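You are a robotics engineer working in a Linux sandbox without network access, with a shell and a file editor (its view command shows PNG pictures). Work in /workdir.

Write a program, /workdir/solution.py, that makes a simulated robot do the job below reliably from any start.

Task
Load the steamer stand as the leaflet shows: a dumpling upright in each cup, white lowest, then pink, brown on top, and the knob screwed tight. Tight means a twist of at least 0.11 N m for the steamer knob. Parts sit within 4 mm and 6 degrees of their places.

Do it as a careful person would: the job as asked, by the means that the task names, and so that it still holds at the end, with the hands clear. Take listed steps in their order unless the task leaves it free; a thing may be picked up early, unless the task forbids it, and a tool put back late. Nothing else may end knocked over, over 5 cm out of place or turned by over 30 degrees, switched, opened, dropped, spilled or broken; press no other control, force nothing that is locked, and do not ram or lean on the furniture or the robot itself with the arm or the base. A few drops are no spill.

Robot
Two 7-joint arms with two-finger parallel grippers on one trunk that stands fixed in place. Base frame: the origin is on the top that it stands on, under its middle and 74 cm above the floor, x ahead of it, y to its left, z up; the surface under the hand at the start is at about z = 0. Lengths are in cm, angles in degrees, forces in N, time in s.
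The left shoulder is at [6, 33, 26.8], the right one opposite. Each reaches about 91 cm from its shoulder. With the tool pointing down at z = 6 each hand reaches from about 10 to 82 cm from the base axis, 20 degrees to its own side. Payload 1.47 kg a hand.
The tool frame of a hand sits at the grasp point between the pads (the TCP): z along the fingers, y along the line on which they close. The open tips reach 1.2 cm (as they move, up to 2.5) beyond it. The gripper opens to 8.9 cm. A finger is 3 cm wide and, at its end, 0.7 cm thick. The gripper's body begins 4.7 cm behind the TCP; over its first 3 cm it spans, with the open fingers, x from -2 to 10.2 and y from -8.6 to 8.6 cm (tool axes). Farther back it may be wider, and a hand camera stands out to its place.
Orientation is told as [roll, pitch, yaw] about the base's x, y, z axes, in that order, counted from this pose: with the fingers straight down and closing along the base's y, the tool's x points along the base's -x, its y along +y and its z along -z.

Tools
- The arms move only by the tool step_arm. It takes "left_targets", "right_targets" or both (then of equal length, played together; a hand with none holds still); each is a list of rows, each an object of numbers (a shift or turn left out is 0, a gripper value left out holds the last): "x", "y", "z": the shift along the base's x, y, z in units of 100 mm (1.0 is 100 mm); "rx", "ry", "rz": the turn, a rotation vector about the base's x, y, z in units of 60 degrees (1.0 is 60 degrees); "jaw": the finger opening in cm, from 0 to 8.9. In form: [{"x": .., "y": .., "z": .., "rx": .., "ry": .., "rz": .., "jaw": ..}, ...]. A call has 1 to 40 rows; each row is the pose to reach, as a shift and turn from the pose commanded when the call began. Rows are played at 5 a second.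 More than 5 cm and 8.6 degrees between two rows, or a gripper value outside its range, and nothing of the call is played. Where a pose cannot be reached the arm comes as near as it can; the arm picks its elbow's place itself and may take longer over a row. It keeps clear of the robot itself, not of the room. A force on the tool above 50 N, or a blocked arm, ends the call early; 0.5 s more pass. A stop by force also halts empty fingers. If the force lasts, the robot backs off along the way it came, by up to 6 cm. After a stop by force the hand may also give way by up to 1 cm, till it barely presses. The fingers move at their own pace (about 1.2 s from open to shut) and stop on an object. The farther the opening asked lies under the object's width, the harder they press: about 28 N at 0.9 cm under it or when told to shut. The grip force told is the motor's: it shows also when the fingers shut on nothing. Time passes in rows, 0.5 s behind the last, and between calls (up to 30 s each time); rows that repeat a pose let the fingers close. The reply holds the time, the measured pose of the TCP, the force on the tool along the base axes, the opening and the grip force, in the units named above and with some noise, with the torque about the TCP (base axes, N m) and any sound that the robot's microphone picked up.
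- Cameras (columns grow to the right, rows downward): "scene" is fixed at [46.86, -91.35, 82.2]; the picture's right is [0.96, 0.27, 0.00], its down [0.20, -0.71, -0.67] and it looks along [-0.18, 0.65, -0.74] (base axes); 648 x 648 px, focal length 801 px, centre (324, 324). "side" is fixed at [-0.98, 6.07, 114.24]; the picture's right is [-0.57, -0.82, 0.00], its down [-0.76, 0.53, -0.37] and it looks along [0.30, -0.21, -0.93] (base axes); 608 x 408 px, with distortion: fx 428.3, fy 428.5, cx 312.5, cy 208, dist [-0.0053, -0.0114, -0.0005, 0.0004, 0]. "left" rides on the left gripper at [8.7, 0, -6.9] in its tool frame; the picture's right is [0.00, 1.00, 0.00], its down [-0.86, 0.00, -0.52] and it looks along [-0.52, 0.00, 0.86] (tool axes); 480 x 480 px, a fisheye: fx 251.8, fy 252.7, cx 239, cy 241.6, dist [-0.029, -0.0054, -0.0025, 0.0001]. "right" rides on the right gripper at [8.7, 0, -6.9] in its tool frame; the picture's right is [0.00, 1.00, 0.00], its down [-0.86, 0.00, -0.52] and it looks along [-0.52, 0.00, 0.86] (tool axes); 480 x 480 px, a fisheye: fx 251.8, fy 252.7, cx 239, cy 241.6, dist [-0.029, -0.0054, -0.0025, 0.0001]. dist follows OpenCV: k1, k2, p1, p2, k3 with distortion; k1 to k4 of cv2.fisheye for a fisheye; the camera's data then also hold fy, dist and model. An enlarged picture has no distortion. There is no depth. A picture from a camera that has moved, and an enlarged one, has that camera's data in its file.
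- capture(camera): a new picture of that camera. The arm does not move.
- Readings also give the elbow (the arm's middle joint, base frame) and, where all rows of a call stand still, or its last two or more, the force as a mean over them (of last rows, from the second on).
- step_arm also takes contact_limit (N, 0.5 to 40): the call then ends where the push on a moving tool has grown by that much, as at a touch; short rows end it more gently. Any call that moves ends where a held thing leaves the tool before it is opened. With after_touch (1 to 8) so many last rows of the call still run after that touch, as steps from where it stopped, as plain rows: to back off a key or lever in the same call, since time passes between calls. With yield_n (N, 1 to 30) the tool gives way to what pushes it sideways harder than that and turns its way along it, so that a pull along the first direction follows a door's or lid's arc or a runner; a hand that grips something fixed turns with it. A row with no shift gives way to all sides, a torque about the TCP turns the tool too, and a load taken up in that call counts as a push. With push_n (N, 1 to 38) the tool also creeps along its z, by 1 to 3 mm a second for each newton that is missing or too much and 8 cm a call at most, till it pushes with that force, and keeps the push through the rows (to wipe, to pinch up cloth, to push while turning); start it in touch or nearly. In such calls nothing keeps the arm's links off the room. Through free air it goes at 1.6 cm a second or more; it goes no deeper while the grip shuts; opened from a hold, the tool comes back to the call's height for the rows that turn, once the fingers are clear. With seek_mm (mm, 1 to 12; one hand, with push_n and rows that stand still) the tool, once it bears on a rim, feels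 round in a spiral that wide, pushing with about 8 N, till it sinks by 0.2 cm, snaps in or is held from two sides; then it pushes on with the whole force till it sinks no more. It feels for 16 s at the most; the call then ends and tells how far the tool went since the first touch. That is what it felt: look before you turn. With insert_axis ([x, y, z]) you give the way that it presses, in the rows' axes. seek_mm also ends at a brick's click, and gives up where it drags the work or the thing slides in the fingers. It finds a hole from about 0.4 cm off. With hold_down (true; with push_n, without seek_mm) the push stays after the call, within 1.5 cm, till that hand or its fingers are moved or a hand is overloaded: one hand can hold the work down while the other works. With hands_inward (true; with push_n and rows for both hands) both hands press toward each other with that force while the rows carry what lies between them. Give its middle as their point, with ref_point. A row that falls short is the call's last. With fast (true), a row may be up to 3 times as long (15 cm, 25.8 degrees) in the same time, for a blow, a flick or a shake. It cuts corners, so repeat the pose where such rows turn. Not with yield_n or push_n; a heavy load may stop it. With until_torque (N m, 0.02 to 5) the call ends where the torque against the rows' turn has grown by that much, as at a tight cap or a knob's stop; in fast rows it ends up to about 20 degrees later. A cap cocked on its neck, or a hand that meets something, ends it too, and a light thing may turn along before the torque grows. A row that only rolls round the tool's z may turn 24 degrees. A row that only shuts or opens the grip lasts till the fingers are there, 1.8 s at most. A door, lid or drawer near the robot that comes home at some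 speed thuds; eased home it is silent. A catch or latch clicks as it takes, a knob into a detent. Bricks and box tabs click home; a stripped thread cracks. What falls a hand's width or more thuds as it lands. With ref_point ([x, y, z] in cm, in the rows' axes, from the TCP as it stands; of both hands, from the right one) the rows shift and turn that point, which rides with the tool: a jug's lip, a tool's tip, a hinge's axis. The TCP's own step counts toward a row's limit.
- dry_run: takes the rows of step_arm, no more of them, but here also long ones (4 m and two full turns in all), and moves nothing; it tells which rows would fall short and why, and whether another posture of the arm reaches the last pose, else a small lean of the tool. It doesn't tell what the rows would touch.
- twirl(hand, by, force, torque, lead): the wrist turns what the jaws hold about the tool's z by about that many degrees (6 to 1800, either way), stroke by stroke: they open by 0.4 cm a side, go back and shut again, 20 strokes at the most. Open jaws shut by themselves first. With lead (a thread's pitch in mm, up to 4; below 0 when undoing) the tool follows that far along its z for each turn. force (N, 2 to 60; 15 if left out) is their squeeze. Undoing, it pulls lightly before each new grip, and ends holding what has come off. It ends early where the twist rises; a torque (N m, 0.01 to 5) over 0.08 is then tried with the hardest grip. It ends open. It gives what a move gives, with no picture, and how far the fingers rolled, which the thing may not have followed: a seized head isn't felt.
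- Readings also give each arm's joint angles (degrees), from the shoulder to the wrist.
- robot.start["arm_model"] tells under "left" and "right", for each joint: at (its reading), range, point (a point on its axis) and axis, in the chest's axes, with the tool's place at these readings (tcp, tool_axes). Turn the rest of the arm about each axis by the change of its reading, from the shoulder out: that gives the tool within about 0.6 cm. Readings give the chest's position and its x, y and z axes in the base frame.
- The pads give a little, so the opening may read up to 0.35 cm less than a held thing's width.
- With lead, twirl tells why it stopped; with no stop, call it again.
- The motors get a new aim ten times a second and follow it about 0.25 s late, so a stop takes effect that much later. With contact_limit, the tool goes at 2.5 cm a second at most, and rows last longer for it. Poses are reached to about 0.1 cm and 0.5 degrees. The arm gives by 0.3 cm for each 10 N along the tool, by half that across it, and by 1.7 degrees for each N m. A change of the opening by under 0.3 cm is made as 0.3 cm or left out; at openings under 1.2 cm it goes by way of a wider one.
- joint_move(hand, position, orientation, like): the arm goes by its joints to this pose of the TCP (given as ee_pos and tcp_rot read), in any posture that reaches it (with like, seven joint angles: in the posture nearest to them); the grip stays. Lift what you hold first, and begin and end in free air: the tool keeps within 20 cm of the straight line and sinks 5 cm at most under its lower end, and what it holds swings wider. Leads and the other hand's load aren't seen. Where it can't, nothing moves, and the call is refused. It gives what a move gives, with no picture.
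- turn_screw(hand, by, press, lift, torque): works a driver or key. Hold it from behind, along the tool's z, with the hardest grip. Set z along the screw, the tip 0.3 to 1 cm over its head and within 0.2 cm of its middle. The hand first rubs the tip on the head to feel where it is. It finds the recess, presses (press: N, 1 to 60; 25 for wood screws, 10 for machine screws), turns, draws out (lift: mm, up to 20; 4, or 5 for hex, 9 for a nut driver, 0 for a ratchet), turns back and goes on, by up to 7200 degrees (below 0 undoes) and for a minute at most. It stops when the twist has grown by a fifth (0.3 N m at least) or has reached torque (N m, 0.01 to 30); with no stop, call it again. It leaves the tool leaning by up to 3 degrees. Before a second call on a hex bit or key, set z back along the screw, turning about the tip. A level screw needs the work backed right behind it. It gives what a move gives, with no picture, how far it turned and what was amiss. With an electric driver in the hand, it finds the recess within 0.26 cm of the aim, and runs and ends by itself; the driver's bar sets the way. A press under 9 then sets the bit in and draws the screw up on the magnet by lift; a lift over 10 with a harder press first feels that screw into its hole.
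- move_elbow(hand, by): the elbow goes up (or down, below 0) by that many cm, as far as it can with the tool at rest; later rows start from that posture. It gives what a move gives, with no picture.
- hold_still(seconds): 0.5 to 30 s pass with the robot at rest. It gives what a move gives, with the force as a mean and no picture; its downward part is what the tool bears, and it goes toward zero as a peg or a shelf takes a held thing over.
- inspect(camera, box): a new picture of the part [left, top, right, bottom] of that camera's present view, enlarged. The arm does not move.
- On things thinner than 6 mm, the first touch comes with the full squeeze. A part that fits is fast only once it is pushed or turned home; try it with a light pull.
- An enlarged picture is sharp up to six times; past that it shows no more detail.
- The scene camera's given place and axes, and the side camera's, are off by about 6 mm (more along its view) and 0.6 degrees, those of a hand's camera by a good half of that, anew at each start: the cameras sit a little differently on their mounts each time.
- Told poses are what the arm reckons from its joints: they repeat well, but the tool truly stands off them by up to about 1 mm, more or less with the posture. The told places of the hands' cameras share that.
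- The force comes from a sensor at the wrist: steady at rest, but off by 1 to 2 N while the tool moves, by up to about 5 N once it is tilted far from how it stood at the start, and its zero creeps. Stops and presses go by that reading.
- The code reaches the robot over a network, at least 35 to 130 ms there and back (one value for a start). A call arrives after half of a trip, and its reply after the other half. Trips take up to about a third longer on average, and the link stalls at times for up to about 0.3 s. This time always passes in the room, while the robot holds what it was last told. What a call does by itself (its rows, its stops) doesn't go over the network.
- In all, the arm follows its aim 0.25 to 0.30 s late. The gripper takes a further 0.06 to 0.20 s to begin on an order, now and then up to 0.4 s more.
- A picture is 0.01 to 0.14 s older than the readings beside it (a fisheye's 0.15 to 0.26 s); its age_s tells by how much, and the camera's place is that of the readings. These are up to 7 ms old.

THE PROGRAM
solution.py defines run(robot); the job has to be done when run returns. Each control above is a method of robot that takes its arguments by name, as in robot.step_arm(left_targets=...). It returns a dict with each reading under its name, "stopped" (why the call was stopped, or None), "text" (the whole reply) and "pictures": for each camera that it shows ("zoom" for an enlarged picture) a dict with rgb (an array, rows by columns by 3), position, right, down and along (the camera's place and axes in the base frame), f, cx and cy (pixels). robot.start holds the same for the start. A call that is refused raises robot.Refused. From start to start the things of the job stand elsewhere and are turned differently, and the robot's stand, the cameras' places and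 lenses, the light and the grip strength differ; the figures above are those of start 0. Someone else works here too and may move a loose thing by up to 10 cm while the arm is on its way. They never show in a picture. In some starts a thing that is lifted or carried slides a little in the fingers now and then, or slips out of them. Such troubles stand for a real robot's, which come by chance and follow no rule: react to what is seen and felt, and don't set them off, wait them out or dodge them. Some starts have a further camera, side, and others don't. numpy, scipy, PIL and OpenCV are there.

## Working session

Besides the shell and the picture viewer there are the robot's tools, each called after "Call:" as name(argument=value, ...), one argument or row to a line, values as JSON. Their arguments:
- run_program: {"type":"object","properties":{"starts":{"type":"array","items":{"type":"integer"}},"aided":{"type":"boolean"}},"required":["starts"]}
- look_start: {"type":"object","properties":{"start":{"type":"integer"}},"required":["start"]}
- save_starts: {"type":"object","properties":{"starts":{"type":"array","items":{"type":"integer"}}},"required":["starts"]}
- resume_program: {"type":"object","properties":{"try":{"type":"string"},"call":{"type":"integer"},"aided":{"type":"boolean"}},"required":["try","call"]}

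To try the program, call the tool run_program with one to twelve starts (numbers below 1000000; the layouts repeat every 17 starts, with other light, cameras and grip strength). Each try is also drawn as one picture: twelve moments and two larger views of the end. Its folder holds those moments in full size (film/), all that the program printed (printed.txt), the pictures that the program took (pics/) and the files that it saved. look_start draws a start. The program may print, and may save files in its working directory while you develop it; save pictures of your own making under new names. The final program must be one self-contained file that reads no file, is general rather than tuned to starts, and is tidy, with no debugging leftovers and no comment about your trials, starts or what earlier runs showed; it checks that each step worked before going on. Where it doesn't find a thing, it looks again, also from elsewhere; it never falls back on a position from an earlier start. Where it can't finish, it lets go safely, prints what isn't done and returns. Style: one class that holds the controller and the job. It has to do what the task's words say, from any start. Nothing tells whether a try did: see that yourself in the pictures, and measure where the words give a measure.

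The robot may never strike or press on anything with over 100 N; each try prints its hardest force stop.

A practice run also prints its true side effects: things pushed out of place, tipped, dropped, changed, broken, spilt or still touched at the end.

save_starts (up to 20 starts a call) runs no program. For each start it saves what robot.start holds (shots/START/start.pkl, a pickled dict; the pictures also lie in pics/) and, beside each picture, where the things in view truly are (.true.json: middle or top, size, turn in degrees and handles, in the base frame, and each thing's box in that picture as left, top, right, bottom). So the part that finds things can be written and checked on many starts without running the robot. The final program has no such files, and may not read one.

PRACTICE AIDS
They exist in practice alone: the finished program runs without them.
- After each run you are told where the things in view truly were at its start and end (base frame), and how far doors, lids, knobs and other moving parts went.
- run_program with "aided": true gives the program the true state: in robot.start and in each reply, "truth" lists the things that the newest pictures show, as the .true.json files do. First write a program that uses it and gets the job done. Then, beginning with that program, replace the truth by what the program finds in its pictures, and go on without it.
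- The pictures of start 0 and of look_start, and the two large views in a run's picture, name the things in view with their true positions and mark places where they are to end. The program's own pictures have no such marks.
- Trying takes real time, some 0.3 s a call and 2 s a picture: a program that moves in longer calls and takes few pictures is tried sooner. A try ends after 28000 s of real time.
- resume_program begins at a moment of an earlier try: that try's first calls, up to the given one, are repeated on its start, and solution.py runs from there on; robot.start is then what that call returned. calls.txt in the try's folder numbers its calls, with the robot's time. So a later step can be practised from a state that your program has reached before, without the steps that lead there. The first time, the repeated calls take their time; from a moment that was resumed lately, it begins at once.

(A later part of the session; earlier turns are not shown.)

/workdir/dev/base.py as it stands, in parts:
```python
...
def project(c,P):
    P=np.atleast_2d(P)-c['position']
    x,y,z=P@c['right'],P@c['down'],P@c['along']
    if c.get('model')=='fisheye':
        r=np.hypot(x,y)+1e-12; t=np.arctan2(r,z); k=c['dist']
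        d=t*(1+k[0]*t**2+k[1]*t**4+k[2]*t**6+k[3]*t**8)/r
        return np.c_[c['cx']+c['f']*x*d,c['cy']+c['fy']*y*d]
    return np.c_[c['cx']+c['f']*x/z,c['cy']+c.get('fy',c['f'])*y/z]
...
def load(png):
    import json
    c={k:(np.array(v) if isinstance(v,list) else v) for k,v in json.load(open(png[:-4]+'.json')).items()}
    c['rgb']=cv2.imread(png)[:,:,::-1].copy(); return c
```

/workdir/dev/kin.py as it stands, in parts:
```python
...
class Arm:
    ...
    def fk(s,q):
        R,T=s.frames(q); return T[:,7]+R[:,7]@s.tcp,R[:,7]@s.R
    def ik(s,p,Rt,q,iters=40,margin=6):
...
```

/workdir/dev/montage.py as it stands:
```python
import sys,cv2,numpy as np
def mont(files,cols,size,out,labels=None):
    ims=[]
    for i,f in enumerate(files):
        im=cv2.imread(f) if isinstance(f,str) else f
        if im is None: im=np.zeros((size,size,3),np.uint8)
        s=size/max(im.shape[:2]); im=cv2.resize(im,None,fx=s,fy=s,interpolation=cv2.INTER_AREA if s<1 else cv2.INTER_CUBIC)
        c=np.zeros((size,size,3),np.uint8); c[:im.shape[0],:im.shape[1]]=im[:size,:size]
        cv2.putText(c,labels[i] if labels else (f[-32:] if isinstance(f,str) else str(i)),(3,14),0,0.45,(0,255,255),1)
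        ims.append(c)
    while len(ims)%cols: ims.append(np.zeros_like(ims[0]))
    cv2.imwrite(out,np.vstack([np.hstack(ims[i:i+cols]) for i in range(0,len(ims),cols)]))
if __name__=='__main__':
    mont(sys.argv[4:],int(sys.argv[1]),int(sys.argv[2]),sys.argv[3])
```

View /workdir/dev/m1.png

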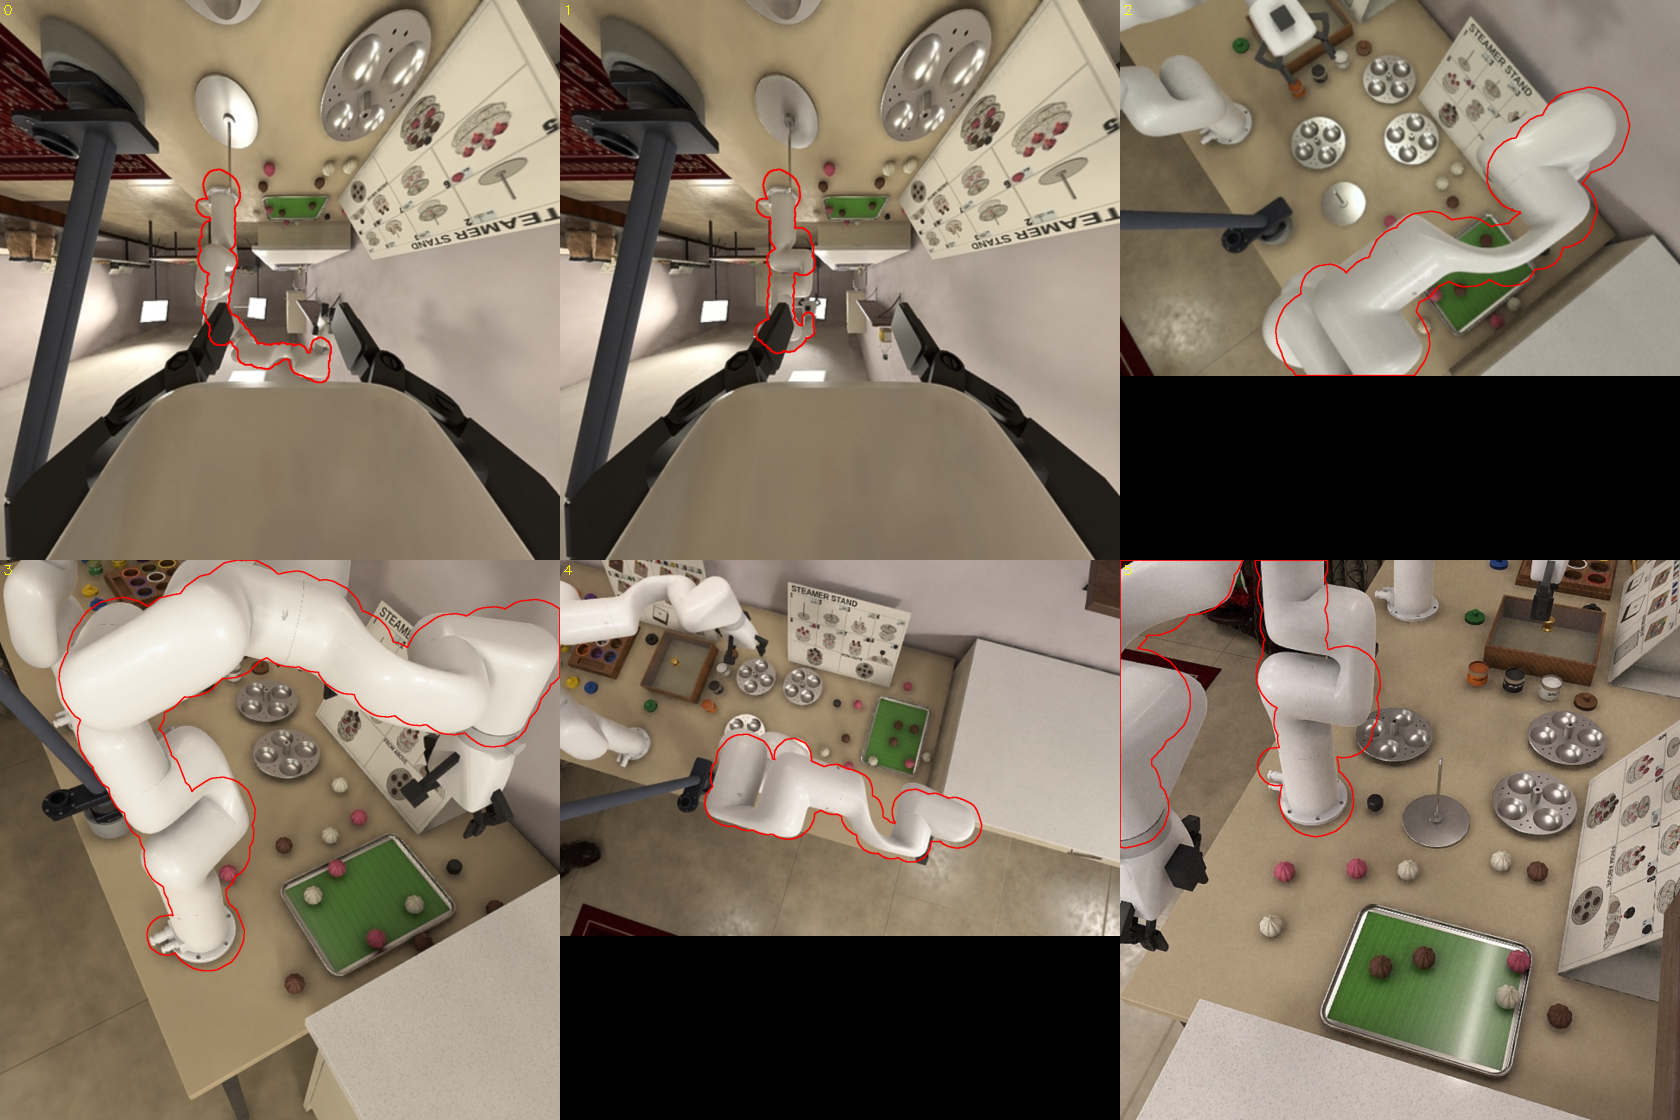

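```bash
cd /workdir; cat > dev/v6.py <<'E'
import sys,re,ast; sys.path.insert(0,'dev')
from base import *
exec(open('dev/kin.py').read())
np.set_printoptions(precision=1,suppress=True,linewidth=150)
d=pickle.load(open('shots/11/start.pkl','rb'))
for run,h,sel in(('003','right',None),('004','left',slice(0,2)),('004','right',slice(6,9))):
    A=Arm(d['arm_model'][h],np.array(d['chest position']))
    L=[ast.literal_eval(re.search(r'\{.*\}',l).group(0)) for l in open(f'runs/{run}_start11/printed.txt') if "{'ee_pos" in l]
    if sel: L=L[sel]
    q=np.array(d[h+'_joint angles'])
    for r in L:
        q1=np.array(r['joint angles'])
        if abs(q1-q).max()<1: continue
        (p0,p1),(Ra,Rb)=A.fk([q,q1]); w=Rot.from_matrix(Rb@Ra.T).as_rotvec(); x=q
        for f in np.linspace(0,1,40): x,e=A.ik(p0+(p1-p0)*f,Rot.from_rotvec(w*f).as_matrix()@Ra,x,3,0)
        print(q,'->',q1,'pred diff',x[0]-q1); q=q1
E
python3 dev/v6.py
```

```text
[-48.1 -38.6  22.6 128.1  13.9  88.4 149.4] -> [-50.9 -35.7  18.3 148.5  11.6  66.3 139.3] pred diff [-0.2 -0.   0.2 -0.   0.1  0.  -0.1]
[-50.9 -35.7  18.3 148.5  11.6  66.3 139.3] -> [-43.5 -27.4  37.3 145.7 -24.5  72.6 118.6] pred diff [-0.4 -0.1  0.3  0.   0.2 -0.1 -0.2]
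[-43.5 -27.4  37.3 145.7 -24.5  72.6 118.6] -> [-79.  -59.8  66.4 146.6  11.1  68.1 175.7] pred diff [ 0.5  0.9 -0.3  0.  -0.9 -0.2 -0.7]
[  29.3   16.    15.6   98.9   -4.6   65.8 -133.8] -> [  49.7   38.9   13.6   61.   -26.9   72.4 -114. ] pred diff [ 0.7 -0.1 -1.2  0.1  0.8 -0.2 -0.3]
[  49.7   38.9   13.6   61.   -26.9   72.4 -114. ] -> [  37.9   -7.9   25.   133.     4.1   53.7 -150. ] pred diff [ 1.7  0.1 -1.6  0.  -0.3 -0.   0.2]
[-48.1 -38.6  22.6 128.1  13.9  88.4 149.4] -> [-38.1 -54.5   6.3 149.8  42.4  46.6 128.1] pred diff [-0.1 -0.   0.  -0.   0.   0.  -0. ]
[-38.1 -54.5   6.3 149.8  42.4  46.6 128.1] -> [-68.7 -65.4  30.7 151.2  38.5  41.6 165.9] pred diff [ 2.4  1.2 -1.3  0.3 -3.2 -1.4  2.3]
[-68.7 -65.4  30.7 151.2  38.5  41.6 165.9] -> [-91.8 -82.4  39.4 147.6  45.   57.8 175.3] pred diff [ 0.6  0.4 -0.1  0.1 -0.6 -0.5 -0.3]
```

```bash
cd /workdir; mkdir -p src; cat > src/a_head.py <<'E'
"""Load the steamer stand: three plates, four dumplings on each, then the knob.

Lengths are in cm and angles in degrees, in the robot's base frame.
"""
import heapq

import cv2
import numpy as np
from scipy.optimize import least_squares
from scipy.spatial.transform import Rotation

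UP = np.array([0.0, 0.0, 1.0])
TOOL_DOWN = np.diag([-1.0, 1.0, -1.0])

# Arm links as rows of balls, with all joints at zero, from the shoulder:
# (link, first centre, last centre, first radius, last radius, count).
LINKS = [
    (0, (0, 0, -24), (0, 0, -13), 4.9, 4.8, 5),
    (0, (0, 0, -30), (0, 0, -30), 7.4, 7.4, 1),
    (0, (-7, 0, -22), (-7, 0, -22), 3.5, 3.5, 1),
    (1, (0, 0, -10), (0, 0, 0), 4.8, 5.2, 4),
    (2, (0, 7.5, 0), (0, 7, 13), 5.0, 4.8, 4),
    (2, (0, 2, 13.5), (0, 0, 18), 5.0, 4.9, 2),
    (3, (0, 0, 21), (5.25, 0, 29.3), 4.9, 5.2, 3),
    (4, (5.25, -7, 29.3), (-2.5, -6, 39), 4.6, 4.6, 4),
    (4, (-2.5, -1, 41), (-2.5, 0, 46), 4.8, 4.6, 2),
    (5, (-2.5, 0, 49), (-2.5, -6, 56), 4.5, 3.6, 3),
    (5, (-2.5, -6.5, 59.5), (-2.5, -5.5, 63.55), 3.4, 4.2, 2),
    (6, (-2.5, 0, 63.55), (-10.1, 0, 62), 4.6, 4.8, 3),
    (6, (-10.1, 0, 65), (-10.1, 0, 71), 4.2, 4.0, 3),
]
# Hand body, side box, camera and its bracket as rows of balls in the tool frame.
HAND_BODY = [
    ((0.3, -3, -6.9), (0.3, 3, -6.9), 2.5, 2.5, 4),
    ((-1.5, -4, -5.3), (-1.5, 4, -5.3), 0.6, 0.6, 7),
    ((0.3, -2.3, -10), (0.3, 2.3, -10), 3.1, 3.1, 3),
    ((0, -1.4, -13.5), (0, 1.4, -13.5), 3.8, 3.8, 2),
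    ((0, -4.3, -16.5), (0, -4.3, -16.5), 1.4, 1.4, 1),
    ((-4.9, -2, -8.8), (-4.9, 2, -8.8), 0.9, 0.9, 5),
    ((-4.7, -1.6, -11.1), (-4.7, 1.6, -11.1), 1.3, 1.3, 3),
    ((4.2, 0, -11.9), (7.4, 0, -9.7), 0.9, 0.9, 4),
    ((9.2, 0, -8.2), (9.2, 0, -8.2), 2.2, 2.2, 1),
]


def unit(v):
    v = np.asarray(v, float)
    return v / np.maximum(np.linalg.norm(v, axis=-1, keepdims=True), 1e-12)


def turn(axis, degrees):
    """Rotation matrices about base axis 0, 1 or 2."""
    a = np.radians(np.asarray(degrees, float))
    i, j = (axis + 1) % 3, (axis + 2) % 3
    m = np.zeros(a.shape + (3, 3))
    m[..., axis, axis] = 1
    m[..., i, i] = m[..., j, j] = np.cos(a)
    m[..., j, i] = np.sin(a)
    m[..., i, j] = -np.sin(a)
    return m


def leaning(azimuth, tilt):
    """Tool pointing down, its camera toward azimuth, the hand leaning that way by tilt."""
    return turn(2, np.asarray(azimuth) - 180) @ turn(1, -np.asarray(tilt)) @ TOOL_DOWN


def wrap(angle, period=360.0):
    return (angle + period / 2) % period - period / 2


def ring(radius, angles, z=0.0):
    a = np.radians(np.asarray(angles, float))
    return np.stack([radius * np.cos(a), radius * np.sin(a), z + 0 * a], -1)


def balls(first, last, r_first, r_last, count):
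    return np.linspace([*first, r_first], [*last, r_last], count)


def fingertip(opening):
    """How far the fingertips reach beyond the TCP at this opening."""
    return -3.0 + np.sqrt(5.5 ** 2 - (opening / 2 - 0.9) ** 2)


def hand_balls(opening):
    """Balls (x, y, z, radius) that cover the hand, in the tool frame."""
    tip, rows = fingertip(opening), [balls(*row) for row in HAND_BODY]
    for s in (-1, 1):
        pad, back = s * (opening / 2 + 0.35), s * (opening / 2 + 0.75)
        rows += [balls((-1.25, pad, tip - 0.35), (1.25, pad, tip - 0.35), 0.38, 0.38, 5),
                 balls((-1.25, pad, tip - 1.2), (-1.25, pad, tip - 3.5), 0.4, 0.4, 3),
                 balls((1.25, pad, tip - 1.2), (1.25, pad, tip - 3.5), 0.4, 0.4, 3),
                 balls((0, back, tip - 1.5), (0, back, tip - 3.5), 0.8, 0.8, 3),
                 balls((0, back + s * 0.3, tip - 4.8), (0, back + s * 3.2, tip - 7.5), 1.4, 1.2, 3)]
    return np.vstack(rows)


class Setback(Exception):
    """A step did not work out; the job looks again and tries anew."""


class Steamer:
    """Controller of both arms, and the job."""

E
cat > src/b_kin.py <<'E'
    # ------------------------------------------------------------------ kinematics

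    def read_arm_model(self, hand):
        """Joint places and axes with all joints at zero, and the links' balls."""
        model = self.robot.start["arm_model"][hand]
        chest = np.array(self.robot.start["chest position"])
        points = np.array(model["point"] + [model["tcp"]]) + chest
        axes, tool = unit(model["axis"]), np.array(model["tool_axes"]).T
        for j in range(6, -1, -1):
            back = Rotation.from_rotvec(-axes[j] * model["at"][j], degrees=True).as_matrix()
            points[j + 1:] = (points[j + 1:] - points[j]) @ back.T + points[j]
            axes[j + 1:] = axes[j + 1:] @ back.T
            tool = back @ tool
        about = np.abs(axes).argmax(1)
        origins = np.vstack([points[0], points[:7]])
        rows = [(link, balls(*row) + [*(points[0] - origins[link]), 0]) for link, *row in LINKS]
        return dict(points=points, about=about, sign=np.sign(axes[range(7), about]), tool=np.round(tool),
                    limits=np.array(model["range"]), balls=np.vstack([b for _, b in rows]),
                    link=np.concatenate([[link] * len(b) for link, b in rows]))

    def frames(self, hand, q):
        """Axes and origins of the base, the seven links and the tool for postures q."""
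        arm, q = self.arm[hand], np.atleast_2d(q)
        axes, origin = np.empty((len(q), 9, 3, 3)), np.empty((len(q), 9, 3))
        axes[:, 0], origin[:, :2] = np.eye(3), arm["points"][0]
        for j in range(7):
            axes[:, j + 1] = axes[:, j] @ turn(arm["about"][j], arm["sign"][j] * q[:, j])
            origin[:, j + 2] = origin[:, j + 1] + axes[:, j + 1] @ (arm["points"][j + 1] - arm["points"][j])
        axes[:, 8] = axes[:, 7] @ arm["tool"]
        return axes, origin

    def tool_at(self, hand, q):
        axes, origin = self.frames(hand, q)
        return origin[:, 8], axes[:, 8]

    def jacobian(self, hand, axes, origin):
        arm = self.arm[hand]
        spin = np.stack([axes[:, j, :, arm["about"][j]] * arm["sign"][j] for j in range(7)], 1)
        shift = np.cross(spin, origin[:, 8:] - origin[:, 1:8]) / 30
        return np.concatenate([shift, spin], 2).transpose(0, 2, 1)

    def postures(self, hand, places, rots, step=8.0):
        """Closed-form postures for tool poses, sampled over the last joint: (pose index, joints)."""
        arm = self.arm[hand]
        pts, last = arm["points"], np.arange(-168, 168.1, step)
        upper, fore = pts[3] - pts[0], pts[4] - pts[3]
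        places, rots = np.reshape(places, (-1, 3)), np.reshape(rots, (-1, 3, 3))
        index, q7 = np.repeat(np.arange(len(places)), len(last)), np.tile(last, len(places))
        r6 = rots[index] @ arm["tool"].T @ turn(2, -q7)
        wrist = places[index] - pts[0] - r6 @ (pts[7] - pts[4])
        bend = ((wrist ** 2).sum(1) - upper @ upper - fore @ fore) / (2 * np.sqrt((upper @ upper) * (fore @ fore)))
        q4 = np.degrees(np.arccos(np.clip(bend, -1, 1)) + np.arctan2(upper[0], upper[2]) - np.arctan2(fore[0], fore[2]))
        elbow = turn(1, q4)
        w, w3, f3 = unit(wrist), unit(upper + elbow @ fore), elbow[:, :, 2]
        along, n3 = (w3 * f3).sum(1), unit(np.cross(w3, f3))
        # The forearm lies on a cone about the line to the wrist, square to the sixth axis.
        lean = (r6[:, :, 1] * w).sum(1)
        u = unit(r6[:, :, 1] - w * lean[:, None])
        cos = -along * lean / np.sqrt(np.maximum((1 - along ** 2) * (1 - lean ** 2), 1e-12))
        sin = np.sqrt(np.maximum(1 - cos ** 2, 0))
        valid, found = (abs(bend) < 1) & (abs(cos) < 1), []
        for side in (-1, 1):
            n = np.cross(w, u * cos[:, None] + side * np.cross(w, u) * sin[:, None])
            r3 = np.stack([w, n, np.cross(w, n)], 2) @ np.stack([w3, n3, np.cross(w3, n3)], 1)
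            rest = (r3 @ elbow).transpose(0, 2, 1) @ r6
            q1, q3, q5, q6 = np.degrees(np.arctan2(
                [r3[:, 1, 2], r3[:, 2, 1], -rest[:, 0, 1], -rest[:, 2, 0]],
                [r3[:, 0, 2], -r3[:, 2, 0], rest[:, 1, 1], rest[:, 2, 2]]))
            q2 = np.degrees(np.arccos(np.clip(r3[:, 2, 2], -1, 1)))
            found += [np.c_[q1, q2, q3, q4, q5, q6, q7], np.c_[wrap(q1 + 180), -q2, wrap(q3 + 180), q4, q5, q6, q7]]
        q = np.vstack(found) * arm["sign"]
        keep = np.tile(valid, 4) & (self.joint_room(hand, q) > 0)
        return np.tile(index, 4)[keep], q[keep]

    def joint_room(self, hand, q):
        """Degrees left before a joint comes near its stop."""
        limits = self.arm[hand]["limits"]
        return np.minimum(q - limits[:, 0], limits[:, 1] - q).min(-1) - 5

    def follow(self, hand, q, shift, steps):
        """Postures that the arm passes through when the tool is shifted along a line."""
        q = np.array(np.atleast_2d(q), float)
        start, rot = self.tool_at(hand, q)
        trail, off = [q], np.zeros(len(q))
        for k in range(1, steps + 1):
            for _ in range(3):
                axes, origin = self.frames(hand, q)
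                miss = np.c_[(start + np.asarray(shift) * k / steps - origin[:, 8]) / 30,
                             np.cross(axes[:, 8], rot, axis=1).sum(2) / 2]
                jac = self.jacobian(hand, axes, origin)
                gain = np.linalg.solve(jac @ jac.transpose(0, 2, 1) + 1e-4 * np.eye(6), miss[..., None])
                q = q + np.degrees(jac.transpose(0, 2, 1) @ gain)[..., 0]
            off = np.maximum(off, np.linalg.norm(miss, axis=1) * 30)
            trail.append(q)
        return np.stack(trail, 1), off < 0.1

    def awkwardness(self, hand, q):
        """Cost of postures: a low elbow, joints near their stops, nearness to a singularity."""
        axes, origin = self.frames(hand, q)
        jac = self.jacobian(hand, axes, origin)
        agility = np.sqrt(np.maximum(np.linalg.eigvalsh(jac @ jac.transpose(0, 2, 1))[:, 0], 0))
        return (np.maximum(45 - origin[:, 4, 2], 0) / 12 + np.maximum(15 - self.joint_room(hand, q), 0) / 15
                + np.maximum(0.22 - agility, 0) * 15 + (abs(q[:, 2]) + abs(q[:, 4])) / 200)

E
cat > dev/t1.py <<'E'
import pickle,time,types
src=''.join(open('src/'+f).read() for f in('a_head.py','b_kin.py')); exec(src)
np.set_printoptions(precision=2,suppress=True,linewidth=150)
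d=pickle.load(open('shots/0/start.pkl','rb'))
s=Steamer(); s.robot=types.SimpleNamespace(start=d); s.arm={h:s.read_arm_model(h) for h in('left','right')}
for h in s.arm:
    print(s.arm[h]['points'],s.tool_at(h,d[h+'_joint angles']),d[h+'_ee_pos'])
    az=np.arange(0,360,10.); P=np.tile([30,-20,5.],(36,1)); R=leaning(az,20)
    t=time.time(); i,q=s.postures(h,P,R); print(len(q),time.time()-t)
    p,r=s.tool_at(h,q); print(abs(p-P[i]).max(),abs(r-R[i]).max())
    t=time.time(); tr,ok=s.follow(h,q[:100],[0,0,10],5); print(ok.mean(),time.time()-t,tr.shape)
    c=s.awkwardness(h,q); print(q[np.argsort(c)[:3]],np.sort(c)[:3])
E
python3 dev/t1.py
```

```text
[[  6.    33.02  26.78]
 [  6.    33.02  26.78]
 [  6.    33.02  56.08]
 [ 11.25  33.02  56.09]
 [  3.5   33.02  90.34]
 [  3.5   33.02  90.34]
 [ -4.1   33.02 100.04]
 [ -4.11  33.01 115.02]] (array([[46.25, -2.25, 25.21]]), array([[[-1., -0.,  0.],
        [-0.,  1., -0.],
        [-0., -0., -1.]]])) [46.21, -2.3, 25.18]
1014 0.004287242889404297
0.012662647362382984 1.1934897514720433e-15
1.0 0.00560450553894043 (100, 6, 7)
[[  61.88   27.05    3.89  120.27   13.99   13.77  152.  ]
 [  72.03   27.15   -6.3   120.24  -11.91   13.86 -152.  ]
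 [  71.58   41.57    0.09   86.98  -19.04   63.57  -48.  ]] [0.09 0.09 0.1 ]
[[  6.   -32.98  26.78]
 [  6.   -32.98  26.78]
 [  6.   -32.98  56.09]
 [ 11.25 -32.98  56.08]
 [  3.5  -32.99  90.33]
 [  3.5  -32.99  90.33]
 [ -4.1  -32.98 100.03]
 [ -4.1  -32.99 115.01]] (array([[ 36.83, -51.71,  34.89]]), array([[[-1.,  0.,  0.],
        [ 0.,  1., -0.],
        [-0., -0., -1.]]])) [36.85, -51.69, 34.92]
1955 0.0028150081634521484
0.015171591923856198 1.689288750378858e-14
0.99 0.0050811767578125 (100, 6, 7)
[[ 36.81  -2.96 -13.66 152.46   9.35  49.26  16.  ]
 [ 21.65  -6.44  -2.57 157.16  21.16  44.66  32.  ]
 [ 54.28  -1.91 -25.68 150.88  -1.61  50.86   0.  ]] [0.12 0.12 0.14]
```

```bash
cd /workdir; cat > dev/v7.py <<'E'
import sys; sys.path.insert(0,'dev')
from base import *
from montage import mont
ims=[]
for s,cam in((4,'scene'),(6,'scene'),(13,'scene'),(5,'scene'),(3,'side'),(9,'side'),(1,'side'),(14,'side')):
    c=pickle.load(open(f'shots/{s}/start.pkl','rb'))['pictures'][cam]; im=c['rgb'][:,:,::-1].copy()
    a=np.linspace(0,6.3,40)
    for r,z in((4.5,0),(8,0),(8,12),(2,30),(2,50)):
        cv2.polylines(im,[project(c,np.c_[r*np.cos(a),r*np.sin(a),0*a+z]).astype(np.int32)],False,(0,0,255),1)
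    u=project(c,[0,0,15])[0].astype(int); im=cv2.copyMakeBorder(im,150,150,150,150,0)
    ims.append(im[u[1]:u[1]+300,u[0]:u[0]+300])
mont(ims,4,400,'dev/m1.png')
E
python3 dev/v7.py
```

```text
Traceback (most recent call last):
  File "/workdir/dev/v7.py", line 12, in <module>
    mont(ims,4,400,'dev/m1.png')
    ~~~~^^^^^^^^^^^^^^^^^^^^^^^^
  File "/workdir/dev/montage.py", line 7, in mont
    s=size/max(im.shape[:2]); im=cv2.resize(im,None,fx=s,fy=s,interpolation=cv2.INTER_AREA if s<1 else cv2.INTER_CUBIC)
                                 ~~~~~~~~~~^^^^^^^^^^^^^^^^^^^^^^^^^^^^^^^^^^^^^^^^^^^^^^^^^^^^^^^^^^^^^^^^^^^^^^^^^^^^
cv2.error: OpenCV(4.12.0) /io/opencv/modules/imgproc/src/resize.cpp:4208: error: (-215:Assertion failed) !ssize.empty() in function 'resize'
```

View /workdir/dev/m1.png

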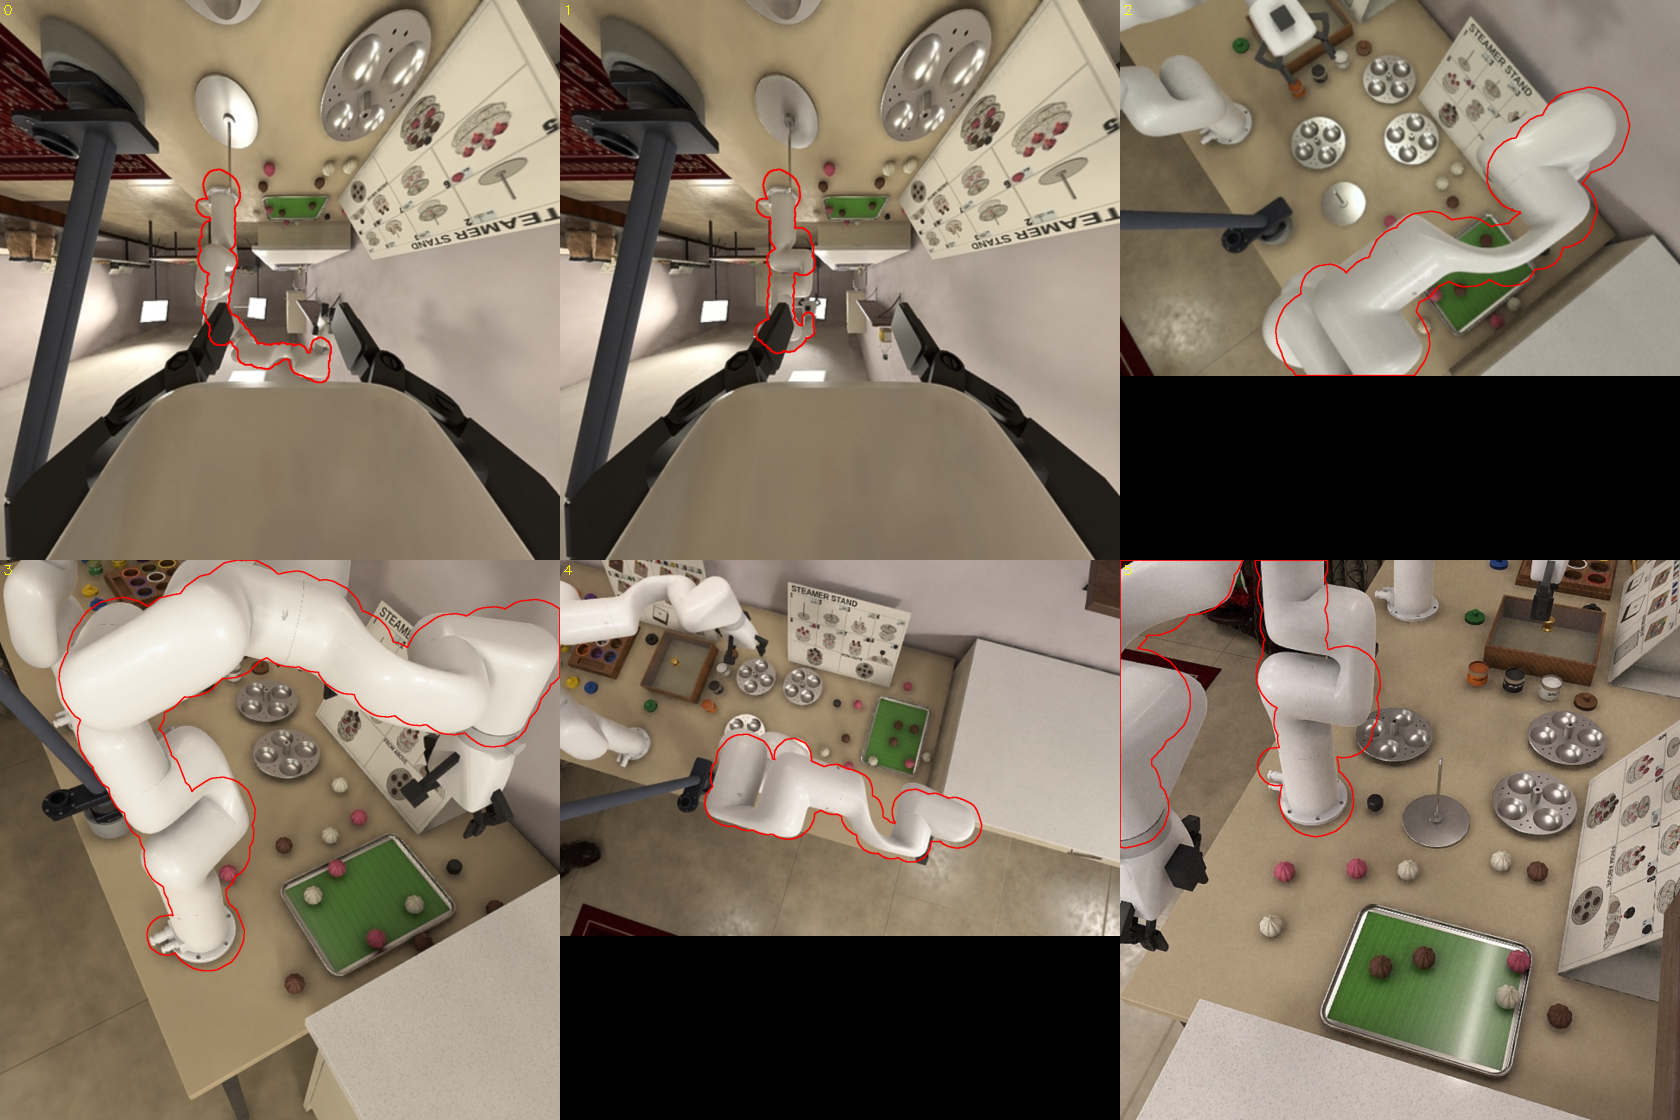

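```bash
cd /workdir; sed -i 's/((4,.scene.),(6,.scene.),(13,.scene.),(5,.scene.),(3,.side.),(9,.side.),(1,.side.),(14,.side.))/((4,"scene"),(6,"scene"),(2,"scene"),(3,"side"),(8,"side"),(12,"side"))/; s/mont(ims,4,400/mont(ims,3,330/' dev/v7.py; python3 dev/v7.py; python3 -c "
import pickle
for s in range(17): print(pickle.load(open(f'shots/{s}/start.pkl','rb'))['pictures']['side']['position'],end=' ')"
```

```text
[ -0.98   6.07 114.24] [  4.88 -52.49 113.34] [ 33.9   -7.27 115.89] [-18.89 -54.66 144.08] [ 45.74 -43.68 117.19] [ 36.9  -17.06 114.39] [  4.33   6.83 115.01] [ 38.59 -80.4  146.52] [ -5.39 -80.61 141.55] [ 49.93 -45.93 113.05] [ -2.9   -7.54 103.75] [ 32.5   -5.97 112.98] [  2.43 -52.52 116.01] [ 19.17 -35.64 119.35] [ 49.36 -62.46 109.25] [-10.18  32.14  81.89] [ 11.04 -32.69 110.7 ] 
```

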